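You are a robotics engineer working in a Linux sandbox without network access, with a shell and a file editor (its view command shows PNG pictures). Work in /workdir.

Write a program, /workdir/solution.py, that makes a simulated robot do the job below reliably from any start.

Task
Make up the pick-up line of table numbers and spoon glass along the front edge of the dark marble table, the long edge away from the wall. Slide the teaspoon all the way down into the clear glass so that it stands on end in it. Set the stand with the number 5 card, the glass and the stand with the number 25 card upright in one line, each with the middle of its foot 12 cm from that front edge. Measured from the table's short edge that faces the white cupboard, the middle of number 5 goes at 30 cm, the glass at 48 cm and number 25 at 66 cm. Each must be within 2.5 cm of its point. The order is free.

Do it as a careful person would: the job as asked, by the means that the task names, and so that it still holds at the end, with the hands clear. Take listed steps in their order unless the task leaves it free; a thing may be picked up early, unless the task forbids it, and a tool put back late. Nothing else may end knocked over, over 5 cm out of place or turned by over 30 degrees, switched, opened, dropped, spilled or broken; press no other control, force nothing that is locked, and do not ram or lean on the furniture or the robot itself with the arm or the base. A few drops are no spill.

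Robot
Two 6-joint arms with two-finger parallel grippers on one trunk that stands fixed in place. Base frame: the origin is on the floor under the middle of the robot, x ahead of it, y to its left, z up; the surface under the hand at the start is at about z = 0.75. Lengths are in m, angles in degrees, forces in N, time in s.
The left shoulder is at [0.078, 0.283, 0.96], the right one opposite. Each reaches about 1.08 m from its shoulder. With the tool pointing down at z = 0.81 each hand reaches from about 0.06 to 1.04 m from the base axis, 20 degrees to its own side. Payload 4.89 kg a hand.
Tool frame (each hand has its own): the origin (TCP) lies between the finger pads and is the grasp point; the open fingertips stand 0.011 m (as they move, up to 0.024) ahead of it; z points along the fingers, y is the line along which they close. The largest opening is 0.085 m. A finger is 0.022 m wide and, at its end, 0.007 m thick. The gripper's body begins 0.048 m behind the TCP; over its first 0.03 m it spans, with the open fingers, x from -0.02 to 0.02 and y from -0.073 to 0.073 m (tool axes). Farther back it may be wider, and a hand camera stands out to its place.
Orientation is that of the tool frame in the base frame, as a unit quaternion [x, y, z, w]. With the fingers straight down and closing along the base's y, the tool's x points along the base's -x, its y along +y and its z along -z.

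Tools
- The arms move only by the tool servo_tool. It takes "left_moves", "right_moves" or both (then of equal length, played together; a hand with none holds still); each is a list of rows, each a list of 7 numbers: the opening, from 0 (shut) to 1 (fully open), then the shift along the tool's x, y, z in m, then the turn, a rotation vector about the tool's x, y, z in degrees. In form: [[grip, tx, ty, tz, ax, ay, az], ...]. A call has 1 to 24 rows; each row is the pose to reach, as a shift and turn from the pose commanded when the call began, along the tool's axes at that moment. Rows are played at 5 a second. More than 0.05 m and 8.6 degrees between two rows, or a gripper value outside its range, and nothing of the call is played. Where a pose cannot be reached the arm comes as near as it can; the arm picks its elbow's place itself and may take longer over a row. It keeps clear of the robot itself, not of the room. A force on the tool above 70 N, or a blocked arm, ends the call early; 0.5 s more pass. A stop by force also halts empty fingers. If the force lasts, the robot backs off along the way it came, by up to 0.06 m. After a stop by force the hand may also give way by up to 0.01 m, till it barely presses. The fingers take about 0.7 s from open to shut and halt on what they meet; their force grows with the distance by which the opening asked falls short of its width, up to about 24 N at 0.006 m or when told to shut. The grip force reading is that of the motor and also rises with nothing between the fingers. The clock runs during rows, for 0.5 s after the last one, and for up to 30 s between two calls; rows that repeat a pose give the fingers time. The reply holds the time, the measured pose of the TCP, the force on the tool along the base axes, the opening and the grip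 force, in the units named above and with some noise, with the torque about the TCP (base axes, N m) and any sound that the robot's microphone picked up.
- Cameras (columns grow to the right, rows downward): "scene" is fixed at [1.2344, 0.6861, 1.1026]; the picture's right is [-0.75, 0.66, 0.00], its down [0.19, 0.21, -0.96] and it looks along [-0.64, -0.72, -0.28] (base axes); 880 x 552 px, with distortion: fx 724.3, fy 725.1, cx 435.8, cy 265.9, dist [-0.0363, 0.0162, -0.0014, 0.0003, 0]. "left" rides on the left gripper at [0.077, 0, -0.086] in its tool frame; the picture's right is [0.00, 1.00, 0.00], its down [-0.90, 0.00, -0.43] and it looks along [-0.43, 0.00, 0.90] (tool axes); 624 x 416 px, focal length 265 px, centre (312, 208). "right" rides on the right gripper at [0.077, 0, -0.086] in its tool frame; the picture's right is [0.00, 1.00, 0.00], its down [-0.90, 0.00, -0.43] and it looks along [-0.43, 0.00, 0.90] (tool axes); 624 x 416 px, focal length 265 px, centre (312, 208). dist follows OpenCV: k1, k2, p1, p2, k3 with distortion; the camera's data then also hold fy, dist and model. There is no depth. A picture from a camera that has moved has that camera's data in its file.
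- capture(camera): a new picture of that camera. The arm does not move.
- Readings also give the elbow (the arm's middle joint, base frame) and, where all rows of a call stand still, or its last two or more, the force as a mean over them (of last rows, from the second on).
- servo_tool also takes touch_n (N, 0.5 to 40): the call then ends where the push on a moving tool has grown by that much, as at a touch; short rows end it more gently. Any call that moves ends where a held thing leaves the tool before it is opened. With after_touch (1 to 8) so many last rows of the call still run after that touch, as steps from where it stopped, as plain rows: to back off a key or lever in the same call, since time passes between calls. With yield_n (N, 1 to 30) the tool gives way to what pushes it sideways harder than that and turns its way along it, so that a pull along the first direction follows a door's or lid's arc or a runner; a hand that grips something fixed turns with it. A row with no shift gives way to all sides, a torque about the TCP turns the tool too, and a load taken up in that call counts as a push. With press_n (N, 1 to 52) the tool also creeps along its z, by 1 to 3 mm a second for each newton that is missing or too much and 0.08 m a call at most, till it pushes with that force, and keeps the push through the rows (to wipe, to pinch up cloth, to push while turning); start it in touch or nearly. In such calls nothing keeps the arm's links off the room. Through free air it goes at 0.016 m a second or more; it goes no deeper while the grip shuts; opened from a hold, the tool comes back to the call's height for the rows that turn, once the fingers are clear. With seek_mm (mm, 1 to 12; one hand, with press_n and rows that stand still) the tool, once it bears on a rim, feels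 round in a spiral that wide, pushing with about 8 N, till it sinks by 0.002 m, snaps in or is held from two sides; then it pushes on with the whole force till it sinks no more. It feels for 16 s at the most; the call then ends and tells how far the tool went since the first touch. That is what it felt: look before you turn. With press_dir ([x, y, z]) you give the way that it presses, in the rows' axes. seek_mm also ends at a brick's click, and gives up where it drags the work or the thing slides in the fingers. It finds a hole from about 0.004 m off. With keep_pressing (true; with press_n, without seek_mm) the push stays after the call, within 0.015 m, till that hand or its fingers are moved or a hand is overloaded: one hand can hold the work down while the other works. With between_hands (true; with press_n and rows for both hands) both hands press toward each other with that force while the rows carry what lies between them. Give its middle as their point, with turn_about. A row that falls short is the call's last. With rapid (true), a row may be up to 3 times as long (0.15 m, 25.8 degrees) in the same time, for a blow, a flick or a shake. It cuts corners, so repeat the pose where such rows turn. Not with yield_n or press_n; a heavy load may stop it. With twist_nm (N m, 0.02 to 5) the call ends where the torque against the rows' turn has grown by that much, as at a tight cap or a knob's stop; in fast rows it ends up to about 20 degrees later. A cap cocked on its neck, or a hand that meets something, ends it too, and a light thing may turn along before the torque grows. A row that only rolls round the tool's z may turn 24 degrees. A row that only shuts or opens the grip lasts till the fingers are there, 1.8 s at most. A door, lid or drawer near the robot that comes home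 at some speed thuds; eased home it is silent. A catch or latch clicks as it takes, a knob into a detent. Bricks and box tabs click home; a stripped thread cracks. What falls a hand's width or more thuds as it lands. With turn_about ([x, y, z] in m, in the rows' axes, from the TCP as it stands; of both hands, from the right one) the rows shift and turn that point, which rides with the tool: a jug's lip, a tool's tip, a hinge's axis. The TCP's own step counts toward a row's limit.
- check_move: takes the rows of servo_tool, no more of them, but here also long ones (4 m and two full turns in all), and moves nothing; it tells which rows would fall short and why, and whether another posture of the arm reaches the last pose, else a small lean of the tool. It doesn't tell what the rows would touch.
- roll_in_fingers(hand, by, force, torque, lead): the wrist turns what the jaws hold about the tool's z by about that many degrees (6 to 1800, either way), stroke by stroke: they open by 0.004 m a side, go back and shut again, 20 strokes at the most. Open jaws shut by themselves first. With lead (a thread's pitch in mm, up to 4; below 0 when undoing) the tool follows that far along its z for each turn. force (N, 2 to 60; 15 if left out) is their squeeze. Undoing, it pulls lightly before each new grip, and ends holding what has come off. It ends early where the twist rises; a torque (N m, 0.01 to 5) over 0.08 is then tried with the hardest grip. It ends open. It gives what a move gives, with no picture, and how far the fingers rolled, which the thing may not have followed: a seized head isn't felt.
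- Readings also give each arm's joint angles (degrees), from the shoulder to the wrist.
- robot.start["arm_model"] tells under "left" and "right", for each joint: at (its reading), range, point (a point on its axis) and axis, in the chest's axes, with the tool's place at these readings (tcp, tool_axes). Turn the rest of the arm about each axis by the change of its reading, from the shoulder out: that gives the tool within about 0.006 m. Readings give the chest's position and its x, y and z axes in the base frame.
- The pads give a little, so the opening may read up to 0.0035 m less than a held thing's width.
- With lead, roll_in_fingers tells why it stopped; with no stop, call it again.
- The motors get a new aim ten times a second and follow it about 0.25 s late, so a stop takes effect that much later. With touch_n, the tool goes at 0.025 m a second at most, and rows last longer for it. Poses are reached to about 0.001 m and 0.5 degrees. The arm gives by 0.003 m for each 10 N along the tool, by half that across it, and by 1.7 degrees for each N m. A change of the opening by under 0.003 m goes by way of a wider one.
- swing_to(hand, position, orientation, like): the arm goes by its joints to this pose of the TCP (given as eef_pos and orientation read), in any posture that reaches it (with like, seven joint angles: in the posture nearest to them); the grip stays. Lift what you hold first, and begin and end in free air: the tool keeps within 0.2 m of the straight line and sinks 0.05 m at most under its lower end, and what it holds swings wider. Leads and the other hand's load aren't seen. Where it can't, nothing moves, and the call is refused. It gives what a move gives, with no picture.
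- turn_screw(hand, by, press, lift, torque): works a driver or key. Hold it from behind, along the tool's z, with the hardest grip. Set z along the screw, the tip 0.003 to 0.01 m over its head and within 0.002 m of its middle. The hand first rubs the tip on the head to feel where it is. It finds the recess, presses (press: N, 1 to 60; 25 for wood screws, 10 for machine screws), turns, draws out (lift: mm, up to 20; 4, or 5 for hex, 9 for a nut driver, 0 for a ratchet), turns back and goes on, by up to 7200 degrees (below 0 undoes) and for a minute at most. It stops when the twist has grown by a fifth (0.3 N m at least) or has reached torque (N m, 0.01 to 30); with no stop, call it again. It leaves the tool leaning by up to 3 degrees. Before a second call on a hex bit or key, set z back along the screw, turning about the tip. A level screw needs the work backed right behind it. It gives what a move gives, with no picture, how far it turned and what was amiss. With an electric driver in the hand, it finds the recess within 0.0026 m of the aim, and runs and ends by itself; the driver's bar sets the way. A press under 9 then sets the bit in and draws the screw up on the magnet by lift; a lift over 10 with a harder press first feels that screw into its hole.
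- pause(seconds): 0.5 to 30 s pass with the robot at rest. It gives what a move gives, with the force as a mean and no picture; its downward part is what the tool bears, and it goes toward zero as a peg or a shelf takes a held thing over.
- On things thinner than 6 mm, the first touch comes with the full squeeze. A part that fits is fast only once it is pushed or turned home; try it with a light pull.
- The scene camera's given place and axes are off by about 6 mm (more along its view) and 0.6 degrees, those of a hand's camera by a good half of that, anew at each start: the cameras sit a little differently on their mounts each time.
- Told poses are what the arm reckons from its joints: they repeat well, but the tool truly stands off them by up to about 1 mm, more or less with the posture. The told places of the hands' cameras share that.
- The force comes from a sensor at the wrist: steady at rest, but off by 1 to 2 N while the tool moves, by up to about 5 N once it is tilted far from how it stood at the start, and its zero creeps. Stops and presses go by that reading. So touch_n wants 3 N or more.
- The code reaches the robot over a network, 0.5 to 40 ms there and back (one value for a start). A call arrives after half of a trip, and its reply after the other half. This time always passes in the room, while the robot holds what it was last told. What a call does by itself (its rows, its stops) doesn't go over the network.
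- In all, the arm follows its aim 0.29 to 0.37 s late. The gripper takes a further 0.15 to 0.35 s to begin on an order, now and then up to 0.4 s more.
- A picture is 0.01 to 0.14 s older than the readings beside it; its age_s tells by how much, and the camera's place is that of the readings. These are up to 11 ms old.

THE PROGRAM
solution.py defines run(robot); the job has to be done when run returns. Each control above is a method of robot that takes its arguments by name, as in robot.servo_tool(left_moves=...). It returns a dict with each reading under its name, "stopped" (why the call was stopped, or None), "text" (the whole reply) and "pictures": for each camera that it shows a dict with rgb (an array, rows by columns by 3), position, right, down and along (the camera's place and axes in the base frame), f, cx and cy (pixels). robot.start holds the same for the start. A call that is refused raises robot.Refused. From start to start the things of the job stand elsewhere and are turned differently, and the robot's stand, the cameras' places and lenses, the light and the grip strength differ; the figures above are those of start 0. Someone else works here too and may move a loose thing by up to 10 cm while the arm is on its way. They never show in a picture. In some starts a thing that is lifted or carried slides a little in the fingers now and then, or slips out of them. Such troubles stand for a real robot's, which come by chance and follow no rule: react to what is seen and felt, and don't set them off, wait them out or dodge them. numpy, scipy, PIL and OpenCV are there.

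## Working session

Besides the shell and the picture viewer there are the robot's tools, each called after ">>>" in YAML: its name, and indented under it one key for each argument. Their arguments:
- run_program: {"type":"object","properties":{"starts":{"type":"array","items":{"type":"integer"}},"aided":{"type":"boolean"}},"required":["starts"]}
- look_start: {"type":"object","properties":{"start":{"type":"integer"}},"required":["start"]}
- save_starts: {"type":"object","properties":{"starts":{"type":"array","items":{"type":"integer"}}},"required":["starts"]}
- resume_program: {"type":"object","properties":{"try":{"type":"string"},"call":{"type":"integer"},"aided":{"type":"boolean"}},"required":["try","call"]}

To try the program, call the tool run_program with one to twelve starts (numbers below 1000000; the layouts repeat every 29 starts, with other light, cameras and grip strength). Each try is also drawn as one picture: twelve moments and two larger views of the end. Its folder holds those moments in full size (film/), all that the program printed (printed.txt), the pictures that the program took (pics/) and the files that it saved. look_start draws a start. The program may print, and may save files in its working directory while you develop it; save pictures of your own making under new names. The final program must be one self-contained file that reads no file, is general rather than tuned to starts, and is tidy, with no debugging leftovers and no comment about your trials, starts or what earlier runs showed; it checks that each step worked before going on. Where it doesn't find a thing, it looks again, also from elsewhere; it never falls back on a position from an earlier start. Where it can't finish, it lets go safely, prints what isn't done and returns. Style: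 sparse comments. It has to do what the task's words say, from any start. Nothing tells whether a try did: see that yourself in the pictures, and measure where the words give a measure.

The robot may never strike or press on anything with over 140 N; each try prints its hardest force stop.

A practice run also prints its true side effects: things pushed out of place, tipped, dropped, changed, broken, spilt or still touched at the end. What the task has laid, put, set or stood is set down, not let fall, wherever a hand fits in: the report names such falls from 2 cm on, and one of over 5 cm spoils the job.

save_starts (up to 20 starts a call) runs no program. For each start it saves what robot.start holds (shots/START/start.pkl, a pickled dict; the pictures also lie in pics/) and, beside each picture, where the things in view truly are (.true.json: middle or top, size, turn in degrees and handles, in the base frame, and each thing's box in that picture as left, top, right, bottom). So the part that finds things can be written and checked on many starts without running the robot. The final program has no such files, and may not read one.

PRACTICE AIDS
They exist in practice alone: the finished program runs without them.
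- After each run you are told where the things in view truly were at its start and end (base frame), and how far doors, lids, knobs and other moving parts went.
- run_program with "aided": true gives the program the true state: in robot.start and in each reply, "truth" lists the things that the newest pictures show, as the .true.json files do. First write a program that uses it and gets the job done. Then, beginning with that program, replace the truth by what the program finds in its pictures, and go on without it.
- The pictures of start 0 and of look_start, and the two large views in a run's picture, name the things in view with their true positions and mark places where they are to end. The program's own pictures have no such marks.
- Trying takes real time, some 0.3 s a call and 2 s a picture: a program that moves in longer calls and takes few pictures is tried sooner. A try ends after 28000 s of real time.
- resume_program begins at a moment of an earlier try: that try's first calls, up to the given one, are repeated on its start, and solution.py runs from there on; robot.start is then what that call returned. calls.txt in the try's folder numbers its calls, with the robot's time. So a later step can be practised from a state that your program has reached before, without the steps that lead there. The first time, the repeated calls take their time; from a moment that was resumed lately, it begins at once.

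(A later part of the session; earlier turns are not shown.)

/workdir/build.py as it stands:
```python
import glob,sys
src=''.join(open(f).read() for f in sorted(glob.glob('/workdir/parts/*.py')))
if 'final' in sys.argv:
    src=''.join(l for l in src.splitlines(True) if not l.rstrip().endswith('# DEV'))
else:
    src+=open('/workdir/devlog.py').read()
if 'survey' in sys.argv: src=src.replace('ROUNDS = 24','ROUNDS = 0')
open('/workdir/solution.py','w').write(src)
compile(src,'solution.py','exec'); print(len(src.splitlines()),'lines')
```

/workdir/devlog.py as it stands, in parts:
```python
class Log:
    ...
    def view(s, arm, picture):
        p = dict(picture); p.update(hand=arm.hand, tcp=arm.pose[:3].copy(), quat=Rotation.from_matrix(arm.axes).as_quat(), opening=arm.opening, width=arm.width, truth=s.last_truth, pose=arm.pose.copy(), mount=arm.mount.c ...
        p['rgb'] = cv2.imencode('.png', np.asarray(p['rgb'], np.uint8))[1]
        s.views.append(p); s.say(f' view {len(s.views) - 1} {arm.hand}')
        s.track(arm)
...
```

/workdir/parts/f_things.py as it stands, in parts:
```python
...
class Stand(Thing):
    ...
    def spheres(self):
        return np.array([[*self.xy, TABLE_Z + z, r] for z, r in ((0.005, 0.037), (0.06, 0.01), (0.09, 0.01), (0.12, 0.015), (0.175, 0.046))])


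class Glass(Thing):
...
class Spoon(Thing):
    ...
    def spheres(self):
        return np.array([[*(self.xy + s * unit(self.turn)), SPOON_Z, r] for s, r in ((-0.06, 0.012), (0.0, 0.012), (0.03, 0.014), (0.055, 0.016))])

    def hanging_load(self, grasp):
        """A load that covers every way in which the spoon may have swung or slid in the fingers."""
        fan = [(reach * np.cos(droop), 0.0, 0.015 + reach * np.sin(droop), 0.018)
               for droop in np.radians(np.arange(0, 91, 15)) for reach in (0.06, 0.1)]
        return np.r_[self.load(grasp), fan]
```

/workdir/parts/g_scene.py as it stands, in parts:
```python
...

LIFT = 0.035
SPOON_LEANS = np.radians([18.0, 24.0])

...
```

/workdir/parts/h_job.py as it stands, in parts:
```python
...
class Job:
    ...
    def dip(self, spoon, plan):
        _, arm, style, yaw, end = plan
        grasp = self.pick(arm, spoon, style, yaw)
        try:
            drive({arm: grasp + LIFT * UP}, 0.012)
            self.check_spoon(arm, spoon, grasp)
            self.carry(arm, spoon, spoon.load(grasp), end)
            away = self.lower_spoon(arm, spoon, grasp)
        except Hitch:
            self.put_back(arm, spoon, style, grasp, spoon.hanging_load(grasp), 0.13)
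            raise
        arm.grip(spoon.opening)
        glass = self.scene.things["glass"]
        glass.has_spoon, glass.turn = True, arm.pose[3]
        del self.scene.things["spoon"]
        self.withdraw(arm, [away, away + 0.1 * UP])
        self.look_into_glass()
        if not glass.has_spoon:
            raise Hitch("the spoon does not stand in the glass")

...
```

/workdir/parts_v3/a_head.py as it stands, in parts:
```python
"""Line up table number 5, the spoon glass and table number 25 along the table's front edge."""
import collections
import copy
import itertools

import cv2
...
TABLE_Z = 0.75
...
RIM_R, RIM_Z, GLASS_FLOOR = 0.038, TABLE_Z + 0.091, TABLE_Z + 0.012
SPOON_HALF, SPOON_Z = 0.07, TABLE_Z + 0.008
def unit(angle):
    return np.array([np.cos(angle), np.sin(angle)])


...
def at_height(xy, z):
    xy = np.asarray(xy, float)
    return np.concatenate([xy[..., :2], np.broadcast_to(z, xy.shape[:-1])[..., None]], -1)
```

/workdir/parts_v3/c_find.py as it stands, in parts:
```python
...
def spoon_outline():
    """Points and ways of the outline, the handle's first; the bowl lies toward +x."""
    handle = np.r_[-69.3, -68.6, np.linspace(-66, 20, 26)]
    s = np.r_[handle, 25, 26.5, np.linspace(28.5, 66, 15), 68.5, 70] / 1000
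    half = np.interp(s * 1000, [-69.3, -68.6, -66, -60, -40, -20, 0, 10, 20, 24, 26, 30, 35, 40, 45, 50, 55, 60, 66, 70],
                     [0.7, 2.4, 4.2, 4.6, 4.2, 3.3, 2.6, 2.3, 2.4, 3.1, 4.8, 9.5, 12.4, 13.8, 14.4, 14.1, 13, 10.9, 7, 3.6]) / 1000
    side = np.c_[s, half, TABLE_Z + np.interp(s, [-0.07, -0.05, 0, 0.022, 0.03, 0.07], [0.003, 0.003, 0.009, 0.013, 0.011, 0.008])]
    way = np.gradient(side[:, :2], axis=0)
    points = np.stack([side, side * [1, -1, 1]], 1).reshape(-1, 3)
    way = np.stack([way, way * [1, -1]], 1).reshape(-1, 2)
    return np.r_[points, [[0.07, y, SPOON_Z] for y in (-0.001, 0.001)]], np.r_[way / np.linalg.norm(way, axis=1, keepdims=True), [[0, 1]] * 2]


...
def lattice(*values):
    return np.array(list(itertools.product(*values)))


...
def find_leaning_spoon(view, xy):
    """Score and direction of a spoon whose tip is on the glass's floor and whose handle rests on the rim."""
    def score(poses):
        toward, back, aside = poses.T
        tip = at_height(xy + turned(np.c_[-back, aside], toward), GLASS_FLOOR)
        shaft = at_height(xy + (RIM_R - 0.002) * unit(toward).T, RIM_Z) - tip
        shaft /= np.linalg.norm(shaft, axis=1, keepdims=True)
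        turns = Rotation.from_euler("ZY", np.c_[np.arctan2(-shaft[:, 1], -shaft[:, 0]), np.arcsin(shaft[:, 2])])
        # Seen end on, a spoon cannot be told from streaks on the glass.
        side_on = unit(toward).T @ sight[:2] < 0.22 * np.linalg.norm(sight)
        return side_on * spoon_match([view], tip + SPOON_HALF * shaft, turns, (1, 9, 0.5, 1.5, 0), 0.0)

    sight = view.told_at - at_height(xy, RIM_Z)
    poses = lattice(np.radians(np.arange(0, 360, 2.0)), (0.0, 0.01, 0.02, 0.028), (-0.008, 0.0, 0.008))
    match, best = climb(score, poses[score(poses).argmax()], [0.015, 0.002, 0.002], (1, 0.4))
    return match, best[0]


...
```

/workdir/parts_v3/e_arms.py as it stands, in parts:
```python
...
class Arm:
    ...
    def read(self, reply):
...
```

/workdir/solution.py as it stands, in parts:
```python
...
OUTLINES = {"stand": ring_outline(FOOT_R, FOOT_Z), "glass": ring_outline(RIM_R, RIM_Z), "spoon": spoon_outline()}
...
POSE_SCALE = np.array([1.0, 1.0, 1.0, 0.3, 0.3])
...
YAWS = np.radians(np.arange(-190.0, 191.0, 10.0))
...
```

```bash
cd /workdir; awk 'length>140 {print FILENAME": "FNR": "$0}' parts/*.py | grep -v "# DEV"; python - <<'EOF'
def sub(path, old, new, n=1):
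    s = open(path).read()
    assert s.count(old) == n, (path, old, s.count(old))
    open(path, "w").write(s.replace(old, new))
A,B,C,F,G,H = ("parts/%s.py"%n for n in ("a_head","b_view","c_find","f_things","g_scene","h_job"))
sub(A, '"""Line up table number 5, the spoon glass and table number 25 along the table\'s front edge."""',
 '''"""Line up table number 5, the spoon glass and table number 25 along the table's front edge.

The hand cameras survey the table; then one thing at a time is gripped, carried, set down by touch and
looked at again. After any hitch, and at the end, everything is looked at anew.
"""''')
sub(B, "trial", "guess", 4)
sub(C, '''    """Score and direction of a spoon whose tip is on the glass's floor and whose handle rests on the rim."""
''', '''    """Score and direction of a spoon whose tip is on the glass's floor and whose handle rests on the rim."""
    sight = view.told_at - at_height(xy, RIM_Z)

''')
sub(C, '''    sight = view.told_at - at_height(xy, RIM_Z)
    poses = lattice(np.radians(np.arange(0, 360, 2.0))''', '''    poses = lattice(np.radians(np.arange(0, 360, 2.0))''')
sub(C, '''    return np.r_[points, [[0.07, y, SPOON_Z] for y in (-0.001, 0.001)]], np.r_[way / np.linalg.norm(way, axis=1, keepdims=True), [[0, 1]] * 2]
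''', '''    way /= np.linalg.norm(way, axis=1, keepdims=True)
    return np.r_[points, [[0.07, y, SPOON_Z] for y in (-0.001, 0.001)]], np.r_[way, [[0, 1]] * 2]
''')
sub(F, '''        return np.array([[*self.xy, TABLE_Z + z, r] for z, r in ((0.005, 0.037), (0.06, 0.01), (0.09, 0.01), (0.12, 0.015), (0.175, 0.046))])
''', '''        return np.array([[*self.xy, TABLE_Z + z, r]
                         for z, r in ((0.005, 0.037), (0.06, 0.01), (0.09, 0.01), (0.12, 0.015), (0.175, 0.046))])
''')
sub(F, '''        return np.array([[*(self.xy + s * unit(self.turn)), SPOON_Z, r] for s, r in ((-0.06, 0.012), (0.0, 0.012), (0.03, 0.014), (0.055, 0.016))])
''', '''        return np.array([[*(self.xy + s * unit(self.turn)), SPOON_Z, r]
                         for s, r in ((-0.06, 0.012), (0.0, 0.012), (0.03, 0.014), (0.055, 0.016))])
''')
sub(G, "LIFT = 0.035\n", "LIFT, HANGING_LIFT = 0.035, 0.13\n")
sub(H, "spoon.hanging_load(grasp), 0.13)", "spoon.hanging_load(grasp), HANGING_LIFT)")
EOF
awk 'length>140 {print FILENAME": "FNR": "$0}' parts/*.py | grep -v "# DEV"
```

```text
parts/c_find.py: 15:     return np.r_[points, [[0.07, y, SPOON_Z] for y in (-0.001, 0.001)]], np.r_[way / np.linalg.norm(way, axis=1, keepdims=True), [[0, 1]] * 2]
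parts/f_things.py: 71:         return np.array([[*self.xy, TABLE_Z + z, r] for z, r in ((0.005, 0.037), (0.06, 0.01), (0.09, 0.01), (0.12, 0.015), (0.175, 0.046))])
parts/f_things.py: 135:         return np.array([[*(self.xy + s * unit(self.turn)), SPOON_Z, r] for s, r in ((-0.06, 0.012), (0.0, 0.012), (0.03, 0.014), (0.055, 0.016))])
parts/g_scene.py: 157:         cost = cost + np.clip(1 - hidden / 0.04, 0, 1) + dislike(poses[:, 3]) + 0.3 * np.linalg.norm((poses - arm.pose) * POSE_SCALE, axis=1)
parts/g_scene.py: 157:         cost = cost + np.clip(1 - hidden / 0.04, 0, 1) + dislike(poses[:, 3]) + 0.3 * np.linalg.norm((poses - arm.pose) * POSE_SCALE, axis=1)
```

```bash
cd /workdir; python - <<'EOF'
p="parts/g_scene.py"; s=open(p).read()
old='''        cost = cost + np.clip(1 - hidden / 0.04, 0, 1) + dislike(poses[:, 3]) + 0.3 * np.linalg.norm((poses - arm.pose) * POSE_SCALE, axis=1)
        cost += 0.15 * np.tile(np.arange(len(styles)), len(YAWS))
'''
new='''        cost = cost + np.clip(1 - hidden / 0.04, 0, 1) + dislike(poses[:, 3])
        cost += 0.3 * np.linalg.norm((poses - arm.pose) * POSE_SCALE, axis=1) + 0.15 * np.tile(np.arange(len(styles)), len(YAWS))
'''
assert s.count(old)==1; open(p,"w").write(s.replace(old,new))
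EOF
python build.py final; python -c "import solution; print(solution.OUTLINES['spoon'][0].shape)"; rm -rf __pycache__; md5sum solution.py; head -16 solution.py; tail -8 solution.py
cat > chk.py <<'EOF'
import re,sys,numpy as np
EOF
rm chk.py
```

```text
1626 lines
(96, 3)
d2bf4fbeac128a29d3a669b4ebc96423  solution.py
"""Line up table number 5, the spoon glass and table number 25 along the table's front edge.

The hand cameras survey the table; then one thing at a time is gripped, carried, set down by touch and
looked at again. After any hitch, and at the end, everything is looked at anew.
"""
import collections
import copy
import itertools

import cv2
import numpy as np
from scipy import ndimage
from scipy.optimize import least_squares
from scipy.spatial.transform import Rotation

HANDS = ("right", "left")
        except Hitch as hitch:
            undone.append(f"the hands are not at rest ({hitch})")
        return undone


def run(robot):
    undone = Job(robot).work()
    print("Not done: " + "; ".join(undone) if undone else "Done.")
```

>>> run_program:
  starts: [1003,2117,3250,4381,5509,6634,7772,8896,9021,10147,11263,12398]

```text
start 1003: the program ran to its end; ended at 220 s after 116 calls; force stops 0; side effects: none; picture: runs/029_start1003/film.png
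truly, at the start (base frame, m): teaspoon middle [0.576, 0.205, 0.757], turned -90.0 degrees; glass top [0.673, 0.021, 0.762], turned 106.0 degrees; tumbler middle [0.673, 0.021, 0.796], turned 106.0 degrees; dark marble table top [0.901, 0.074, 0.75], turned -90.0 degrees; table number middle [0.66, 0.304, 0.855], turned -79.0 degrees; table number middle [0.767, -0.29, 0.855], turned -14.0 degrees; standing paper napkin middle [0.949, -0.14, 0.84], its own corners [[0.948, -0.108, 0.79], [0.953, -0.172, 0.79], [0.955, -0.182, 0.888], [0.942, -0.099, 0.888]], 8% lying open
truly, at the end (base frame, m): teaspoon middle [0.677, -0.04, 0.817], turned -122.0 degrees; glass top [0.67, -0.051, 0.762], turned 106.0 degrees; tumbler middle [0.67, -0.051, 0.796], turned 106.0 degrees; dark marble table top [0.901, 0.074, 0.75], turned -90.0 degrees; table number middle [0.669, 0.131, 0.855], turned -79.0 degrees; table number middle [0.669, -0.231, 0.855], turned -13.0 degrees
truly, parts that move: spray bottle trigger turns from 0 (shut) to 20 (open) degrees: -0 at the start, -0 to -0 on the way, -0 at the end
Done.

start 2117: the program ran to its end; ended at 304 s after 149 calls; force stops 0; side effects: none; picture: runs/029_start2117/film.png
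truly, at the start (base frame, m): teaspoon middle [0.728, -0.017, 0.757], turned -119.0 degrees; glass top [0.989, 0.191, 0.762], turned -61.0 degrees; tumbler middle [0.989, 0.191, 0.796], turned -61.0 degrees; dark marble table top [0.951, 0.124, 0.75], turned -90.0 degrees; table number middle [0.633, 0.168, 0.855], turned -158.0 degrees; table number middle [0.721, -0.309, 0.855], turned -180.0 degrees; open paper napkin middle [0.99, -0.33, 0.751], its own corners [[0.893, -0.218, 0.75], [0.878, -0.427, 0.75], [1.087, -0.442, 0.75], [1.102, -0.233, 0.75]], 100% lying open; standing paper napkin middle [0.999, -0.09, 0.84], its own corners [[0.998, -0.058, 0.79], [1.003, -0.122, 0.79], [1.005, -0.132, 0.888], [0.992, -0.049, 0.888]], 8% lying open; full napkin box middle [1.0, -0.09, 0.785], turned -82.0 degrees
truly, at the end (base frame, m): teaspoon middle [0.73, 0.009, 0.817], turned -111.0 degrees; glass top [0.722, -0.002, 0.762], turned 9.0 degrees; tumbler middle [0.722, -0.002, 0.796], turned 9.0 degrees; dark marble table top [0.951, 0.124, 0.75], turned -90.0 degrees; table number middle [0.721, 0.181, 0.855], turned -159.0 degrees; table number middle [0.721, -0.18, 0.855], turned -180.0 degrees
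Looking again: stopped in row 14 (left hand): the held thing left the tool; the commanded pose is now the measured one
Done.

start 3250: the program ran to its end; ended at 231 s after 116 calls; force stops 0; side effects: none; picture: runs/029_start3250/film.png
truly, at the start (base frame, m): teaspoon middle [0.658, 0.345, 0.757], turned -116.0 degrees; glass top [0.75, 0.06, 0.762], turned -35.0 degrees; tumbler middle [0.75, 0.06, 0.796], turned -35.0 degrees; dark marble table top [0.951, 0.124, 0.75], turned -90.0 degrees; table number middle [0.773, 0.437, 0.855], turned 25.0 degrees; table number middle [0.701, -0.28, 0.855], turned -71.0 degrees; standing paper napkin middle [0.999, -0.09, 0.84], its own corners [[0.998, -0.058, 0.79], [1.003, -0.122, 0.79], [1.005, -0.132, 0.888], [0.992, -0.049, 0.888]], 8% lying open; full napkin box middle [1.0, -0.09, 0.785], turned -82.0 degrees; boxed napkin stack middle [1.0, -0.09, 0.772]; open paper napkin middle [0.99, -0.33, 0.751], its own corners [[0.893, -0.218, 0.75], [0.878, -0.427, 0.75], [1.087, -0.442, 0.75], [1.102, -0.233, 0.75]], 100% lying open; full napkin box base middle [1.0, -0.09, 0.757], turned -82.0 degrees
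truly, at the end (base frame, m): teaspoon middle [0.734, 0.005, 0.817], turned -161.0 degrees; glass top [0.721, 0.002, 0.762], turned -35.0 degrees; tumbler middle [0.721, 0.002, 0.796], turned -35.0 degrees; dark marble table top [0.951, 0.124, 0.75], turned -90.0 degrees; table number middle [0.72, 0.181, 0.855], turned 25.0 degrees; table number middle [0.719, -0.179, 0.855], turned -71.0 degrees
Done.

start 4381: the program ran to its end; ended at 312 s after 166 calls; force stops 0; side effects: none; picture: runs/029_start4381/film.png
truly, at the start (base frame, m): teaspoon middle [0.658, 0.345, 0.757], turned -116.0 degrees; glass top [0.75, 0.06, 0.762], turned -35.0 degrees; tumbler middle [0.75, 0.06, 0.796], turned -35.0 degrees; dark marble table top [0.951, 0.124, 0.75], turned -90.0 degrees; table number middle [0.773, 0.437, 0.855], turned 25.0 degrees; table number middle [0.701, -0.28, 0.855], turned -71.0 degrees
truly, at the end (base frame, m): teaspoon middle [0.732, 0.004, 0.817], turned -169.0 degrees; glass top [0.719, 0.002, 0.762], turned -35.0 degrees; tumbler middle [0.719, 0.002, 0.796], turned -35.0 degrees; dark marble table top [0.951, 0.124, 0.75], turned -90.0 degrees; table number middle [0.721, 0.182, 0.855], turned 26.0 degrees; table number middle [0.716, -0.179, 0.855], turned -72.0 degrees
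Looking again: the spoon is not where it was
Looking again: the spoon does not sit right in the fingers
Done.

start 5509: the program ran to its end; ended at 253 s after 123 calls; force stops 0; side effects: none; picture: runs/029_start5509/film.png
truly, at the start (base frame, m): teaspoon middle [0.798, 0.096, 0.757], turned -159.0 degrees; glass top [0.948, 0.124, 0.762], turned -138.0 degrees; tumbler middle [0.948, 0.124, 0.796], turned -138.0 degrees; dark marble table top [0.851, 0.074, 0.75], turned -90.0 degrees; table number middle [0.603, 0.353, 0.855], turned -94.0 degrees; table number middle [0.545, -0.184, 0.855], turned 124.0 degrees; standing paper napkin middle [0.899, -0.14, 0.84], its own corners [[0.898, -0.108, 0.79], [0.903, -0.172, 0.79], [0.905, -0.182, 0.888], [0.892, -0.099, 0.888]], 8% lying open; full napkin box middle [0.9, -0.14, 0.785], turned -82.0 degrees; boxed napkin stack middle [0.9, -0.14, 0.772]; full napkin box base middle [0.9, -0.14, 0.757], turned -82.0 degrees; open paper napkin middle [0.89, -0.38, 0.751], its own corners [[0.793, -0.268, 0.75], [0.778, -0.477, 0.75], [0.987, -0.492, 0.75], [1.002, -0.283, 0.75]], 100% lying open
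truly, at the end (base frame, m): teaspoon middle [0.634, -0.051, 0.817], turned 174.0 degrees; glass top [0.621, -0.05, 0.762], turned -138.0 degrees; tumbler middle [0.621, -0.05, 0.796], turned -138.0 degrees; dark marble table top [0.851, 0.074, 0.75], turned -90.0 degrees; table number middle [0.619, 0.131, 0.855], turned -93.0 degrees; table number middle [0.618, -0.229, 0.855], turned 123.0 degrees
truly, parts that move: spray bottle trigger turns from 0 (shut) to 20 (open) degrees: -0 at the start, -0 to -0 on the way, -0 at the end
Done.

start 6634: the program ran to its end; ended at 300 s after 145 calls; force stops 0; side effects: none; picture: runs/029_start6634/film.png
truly, at the start (base frame, m): teaspoon middle [0.777, -0.067, 0.757], turned -94.0 degrees; glass top [0.886, 0.169, 0.762], turned -92.0 degrees; tumbler middle [0.886, 0.169, 0.796], turned -92.0 degrees; table number middle [0.64, 0.515, 0.855], turned 57.0 degrees; table number middle [0.76, -0.382, 0.855], turned -26.0 degrees
truly, at the end (base frame, m): teaspoon middle [0.683, -0.049, 0.817], turned -172.0 degrees; glass top [0.67, -0.051, 0.762], turned -92.0 degrees; tumbler middle [0.67, -0.051, 0.796], turned -92.0 degrees; dark marble table top [0.901, 0.074, 0.75], turned -90.0 degrees; table number middle [0.667, 0.132, 0.855], turned 56.0 degrees; table number middle [0.671, -0.23, 0.855], turned -27.0 degrees
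truly, parts that move: spray bottle trigger turns from 0 (shut) to 20 (open) degrees: -0 at the start, -0 to -0 on the way, -0 at the end
Done.

start 7772: the program ran to its end; ended at 404 s after 199 calls; force stops 0; side effects: none; picture: runs/029_start7772/film.png
truly, at the start (base frame, m): teaspoon middle [0.728, -0.017, 0.757], turned -119.0 degrees; glass top [0.989, 0.191, 0.762], turned -61.0 degrees; tumbler middle [0.989, 0.191, 0.796], turned -61.0 degrees; dark marble table top [0.951, 0.124, 0.75], turned -90.0 degrees; table number middle [0.633, 0.168, 0.855], turned -158.0 degrees; table number middle [0.721, -0.309, 0.855], turned -180.0 degrees
truly, at the end (base frame, m): teaspoon middle [0.732, 0.008, 0.816], turned -148.0 degrees; glass top [0.721, -0.001, 0.762], turned -65.0 degrees; tumbler middle [0.721, -0.001, 0.796], turned -65.0 degrees; dark marble table top [0.951, 0.124, 0.75], turned -90.0 degrees; table number middle [0.719, 0.18, 0.855], turned -158.0 degrees; table number middle [0.72, -0.18, 0.855], turned -179.0 degrees
truly, parts that move: spray bottle trigger turns from 0 (shut) to 20 (open) degrees: -0 at the start, -0 to -0 on the way, -0 at the end
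Looking again: stopped in row 10 (left hand): the held thing left the tool; the commanded pose is now the measured one
Looking again: stopped in row 15 (left hand): the held thing left the tool; the commanded pose is now the measured one
Done.

start 8896: the program ran to its end; ended at 352 s after 170 calls; force stops 0; side effects: none; picture: runs/029_start8896/film.png
truly, at the start (base frame, m): teaspoon middle [0.777, -0.067, 0.757], turned -94.0 degrees; glass top [0.886, 0.169, 0.762], turned -92.0 degrees; tumbler middle [0.886, 0.169, 0.796], turned -92.0 degrees; dark marble table top [0.901, 0.074, 0.75], turned -90.0 degrees; table number middle [0.64, 0.515, 0.855], turned 57.0 degrees; table number middle [0.76, -0.382, 0.855], turned -26.0 degrees
truly, at the end (base frame, m): teaspoon middle [0.683, -0.049, 0.817], turned -174.0 degrees; glass top [0.67, -0.049, 0.762], turned -92.0 degrees; tumbler middle [0.67, -0.049, 0.796], turned -92.0 degrees; dark marble table top [0.901, 0.074, 0.75], turned -90.0 degrees; table number middle [0.671, 0.131, 0.855], turned 57.0 degrees; table number middle [0.669, -0.23, 0.855], turned -26.0 degrees
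truly, parts that move: spray bottle trigger turns from 0 (shut) to 20 (open) degrees: -0 at the start, -0 to -0 on the way, -0 at the end
Looking again: the fingers missed the spoon
Done.

start 9021: the program ran to its end; ended at 258 s after 136 calls; force stops 0; side effects: none; picture: runs/029_start9021/film.png
truly, at the start (base frame, m): teaspoon middle [0.658, 0.345, 0.757], turned -116.0 degrees; glass top [0.75, 0.06, 0.762], turned -35.0 degrees; tumbler middle [0.75, 0.06, 0.796], turned -35.0 degrees; dark marble table top [0.951, 0.124, 0.75], turned -90.0 degrees; table number middle [0.773, 0.437, 0.855], turned 25.0 degrees; table number middle [0.701, -0.28, 0.855], turned -71.0 degrees
truly, at the end (base frame, m): teaspoon middle [0.731, 0.004, 0.817], turned -159.0 degrees; glass top [0.719, -0.001, 0.762], turned -31.0 degrees; tumbler middle [0.719, -0.001, 0.796], turned -31.0 degrees; dark marble table top [0.951, 0.124, 0.75], turned -90.0 degrees; table number middle [0.721, 0.178, 0.855], turned 24.0 degrees; table number middle [0.718, -0.181, 0.855], turned -71.0 degrees
Looking again: stopped in row 6 (left hand): the held thing left the tool; the commanded pose is now the measured one
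Done.

start 10147: the program ran to its end; ended at 328 s after 153 calls; force stops 0; side effects: none; picture: runs/029_start10147/film.png
truly, at the start (base frame, m): teaspoon middle [0.833, 0.15, 0.757], turned -14.0 degrees; glass top [0.692, -0.077, 0.762], turned -117.0 degrees; tumbler middle [0.692, -0.077, 0.796], turned -117.0 degrees; dark marble table top [0.851, 0.124, 0.75], turned -90.0 degrees; table number middle [0.565, 0.539, 0.855], turned 19.0 degrees; table number middle [0.672, -0.435, 0.855], turned 158.0 degrees; standing paper napkin middle [0.899, -0.09, 0.84], its own corners [[0.898, -0.058, 0.79], [0.903, -0.122, 0.79], [0.905, -0.132, 0.888], [0.892, -0.049, 0.888]], 8% lying open; open paper napkin middle [0.89, -0.33, 0.751], its own corners [[0.793, -0.218, 0.75], [0.778, -0.427, 0.75], [0.987, -0.442, 0.75], [1.002, -0.233, 0.75]], 100% lying open; full napkin box middle [0.9, -0.09, 0.785], turned -82.0 degrees; full napkin box base middle [0.9, -0.09, 0.757], turned -82.0 degrees
truly, at the end (base frame, m): teaspoon middle [0.62, 0.014, 0.817], turned -101.0 degrees; glass top [0.62, 0.001, 0.762], turned -117.0 degrees; tumbler middle [0.62, 0.001, 0.796], turned -117.0 degrees; dark marble table top [0.851, 0.124, 0.75], turned -90.0 degrees; table number middle [0.62, 0.179, 0.855], turned 18.0 degrees; table number middle [0.62, -0.18, 0.855], turned 159.0 degrees
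truly, parts that move: spray bottle trigger turns from 0 (shut) to 20 (open) degrees: -0 at the start, -0 to -0 on the way, -0 at the end
Looking again: the spoon does not sit right in the fingers
Done.

start 11263: the program ran to its end; ended at 305 s after 138 calls; force stops 0; side effects: none; picture: runs/029_start11263/film.png
truly, at the start (base frame, m): teaspoon middle [0.819, 0.032, 0.757], turned 59.0 degrees; glass top [0.94, 0.148, 0.762], turned -87.0 degrees; tumbler middle [0.94, 0.148, 0.796], turned -87.0 degrees; dark marble table top [0.951, 0.074, 0.75], turned -90.0 degrees; table number middle [0.806, 0.297, 0.855], turned -59.0 degrees; table number middle [0.829, -0.362, 0.855], turned 63.0 degrees; standing paper napkin middle [0.999, -0.14, 0.84], its own corners [[0.998, -0.108, 0.79], [1.003, -0.172, 0.79], [1.005, -0.182, 0.888], [0.992, -0.099, 0.888]], 8% lying open; full napkin box middle [1.0, -0.14, 0.785], turned -82.0 degrees; open paper napkin middle [0.99, -0.38, 0.751], its own corners [[0.893, -0.268, 0.75], [0.878, -0.477, 0.75], [1.087, -0.492, 0.75], [1.102, -0.283, 0.75]], 100% lying open; boxed napkin stack middle [1.0, -0.14, 0.772]
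truly, at the end (base frame, m): teaspoon middle [0.733, -0.045, 0.817], turned -150.0 degrees; glass top [0.722, -0.05, 0.762], turned -87.0 degrees; tumbler middle [0.722, -0.05, 0.796], turned -87.0 degrees; dark marble table top [0.951, 0.074, 0.75], turned -90.0 degrees; table number middle [0.719, 0.131, 0.855], turned -59.0 degrees; table number middle [0.719, -0.23, 0.855], turned 63.0 degrees
truly, parts that move: spray bottle trigger turns from 0 (shut) to 20 (open) degrees: -0 at the start, -0 to -0 on the way, -0 at the end
Done.

start 12398: the program ran to its end; ended at 282 s after 138 calls; force stops 0; side effects: none; picture: runs/029_start12398/film.png
truly, at the start (base frame, m): teaspoon middle [0.949, 0.287, 0.757], turned -99.0 degrees; glass top [0.745, -0.138, 0.762], turned 76.0 degrees; tumbler middle [0.745, -0.138, 0.796], turned 76.0 degrees; dark marble table top [0.901, 0.074, 0.75], turned -90.0 degrees; table number middle [0.735, 0.326, 0.855], turned -13.0 degrees; table number middle [0.708, -0.348, 0.855], turned -80.0 degrees
truly, at the end (base frame, m): teaspoon middle [0.683, -0.05, 0.817], turned -176.0 degrees; glass top [0.67, -0.05, 0.762], turned 77.0 degrees; tumbler middle [0.67, -0.05, 0.796], turned 77.0 degrees; dark marble table top [0.901, 0.074, 0.75], turned -90.0 degrees; table number middle [0.67, 0.131, 0.855], turned -13.0 degrees; table number middle [0.671, -0.228, 0.855], turned -78.0 degrees
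truly, parts that move: spray bottle trigger turns from 0 (shut) to 20 (open) degrees: -0 at the start, -0 to -0 on the way, -0 at the end
Looking again: the glass is not where it was
Done.
```

```bash
cd /workdir; md5sum solution.py runs/029_start*/solution.py | awk '{print $1}' | sort | uniq -c; python - <<'EOF'
import numpy as np, cv2
R={1003:((.901,.074),(.669,-.231),(.670,-.051),(.669,.131)),2117:((.951,.124),(.721,-.180),(.722,-.002),(.721,.181)),
3250:((.951,.124),(.719,-.179),(.721,.002),(.720,.181)),4381:((.951,.124),(.716,-.179),(.719,.002),(.721,.182)),
5509:((.851,.074),(.618,-.229),(.621,-.050),(.619,.131)),6634:((.901,.074),(.671,-.230),(.670,-.051),(.667,.132)),
7772:((.951,.124),(.720,-.180),(.721,-.001),(.719,.180)),8896:((.901,.074),(.669,-.230),(.670,-.049),(.671,.131)),
9021:((.951,.124),(.718,-.181),(.719,-.001),(.721,.178)),10147:((.851,.124),(.620,-.180),(.620,.001),(.620,.179)),
11263:((.951,.074),(.719,-.230),(.722,-.050),(.719,.131)),12398:((.901,.074),(.671,-.228),(.670,-.050),(.670,.131))}
ims=[]
for s,(t,*p) in R.items():
    g=np.array(t)+[[-.231,-.302],[-.231,-.122],[-.231,.058]]
    print(s,'layout',s%29,'mm off',np.round(1e3*np.linalg.norm(np.array(p)-g,axis=1),1))
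    im=cv2.imread(f'runs/029_start{s}/film.png')[600:1000,0:640]
    im=cv2.resize(im,None,fx=0.75,fy=0.75,interpolation=cv2.INTER_AREA); cv2.putText(im,str(s),(5,20),0,0.7,(0,255,255),2); ims.append(im)
cv2.imwrite('m1.png',np.vstack([np.hstack(ims[i:i+3]) for i in range(0,12,3)]))
EOF
for s in 2117 7772 9021; do echo == $s; cat runs/029_start$s/printed.txt | cut -c1-120; done; ls runs/029_start1003/film | tail -4
```

```text
     13 d2bf4fbeac128a29d3a669b4ebc96423
1003 layout 17 mm off [3.2 3.  1.4]
2117 layout 0 mm off [2.2 4.5 1.4]
3250 layout 2 mm off [1.4 1.  1. ]
4381 layout 2 mm off [4.1 1.  1. ]
5509 layout 28 mm off [2.2 2.2 1.4]
6634 layout 22 mm off [2.2 3.  3. ]
7772 layout 0 mm off [2.  3.2 2.2]
8896 layout 22 mm off [2.2 1.  1.4]
9021 layout 2 mm off [3.6 3.2 4.1]
10147 layout 26 mm off [2. 1. 3.]
11263 layout 11 mm off [2.2 2.8 1.4]
12398 layout 15 mm off [1. 2. 1.]
== 2117
Looking again: stopped in row 14 (left hand): the held thing left the tool; the commanded pose is now the measured one
Done.
== 7772
Looking again: stopped in row 10 (left hand): the held thing left the tool; the commanded pose is now the measured one
Looking again: stopped in row 15 (left hand): the held thing left the tool; the commanded pose is now the measured one
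Done.
== 9021
Looking again: stopped in row 6 (left hand): the held thing left the tool; the commanded pose is now the measured one
Done.
08_149s.png
09_168s.png
10_201s.png
11_220s.png
```

View /workdir/m1.png

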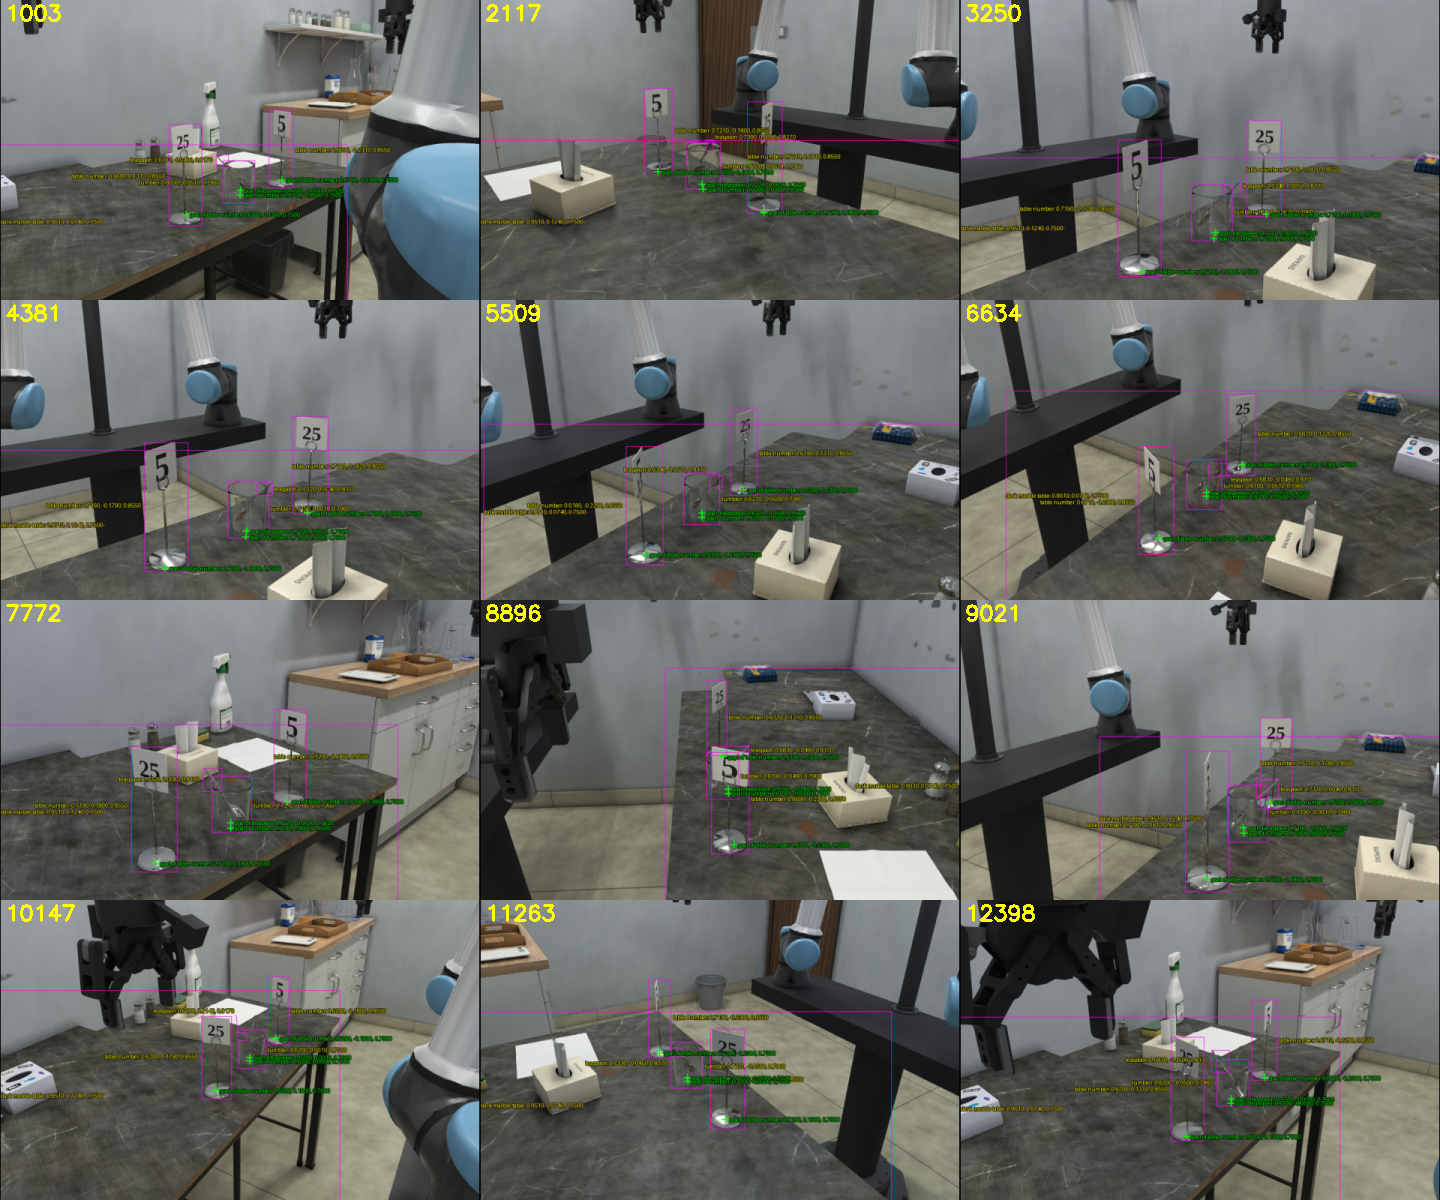

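```bash
cd /workdir; python - <<'EOF'
import cv2,glob,numpy as np
f=sorted(glob.glob('runs/029_start12398/film/*.png'))[-1]; a=cv2.imread(f); print(f,a.shape)
p=sorted(glob.glob('runs/029_start12398/pics/*.png'))[-4:]; print(p)
h,w=a.shape[:2]
top=cv2.resize(a[int(.25*h):int(.85*h),int(.35*w):int(.8*w)],(624,470),interpolation=cv2.INTER_CUBIC)
rest=[cv2.resize(cv2.imread(q),(312,235)) for q in p]
cv2.imwrite('m1.png',np.hstack([top,np.vstack([np.hstack(rest[:2]),np.hstack(rest[2:])])]))
EOF
```

```text
runs/029_start12398/film/11_282s.png (400, 640, 3)
['runs/029_start12398/pics/159_left.png', 'runs/029_start12398/pics/162_left.png', 'runs/029_start12398/pics/164_left.png', 'runs/029_start12398/pics/166_left.png']
```

View /workdir/m1.png

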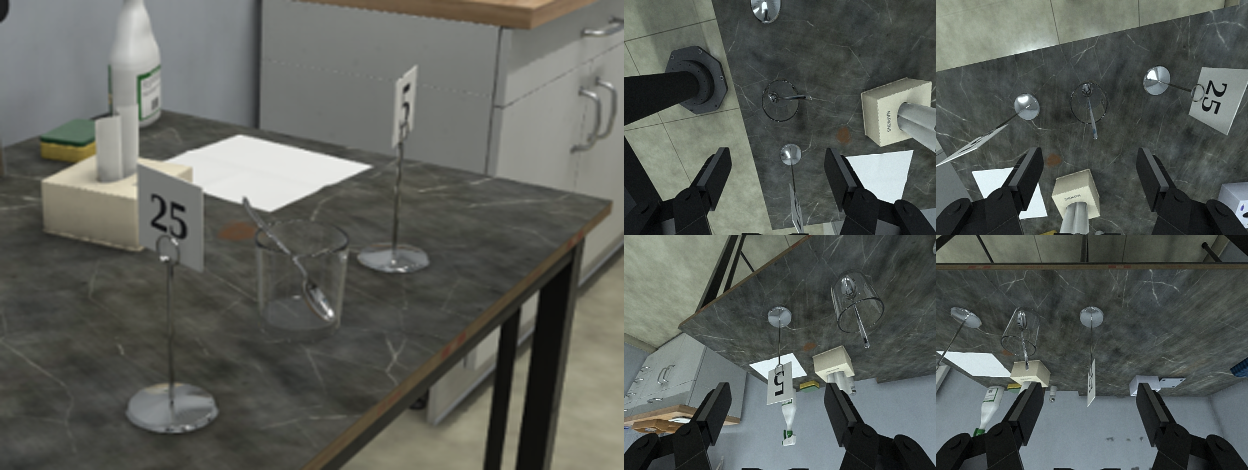

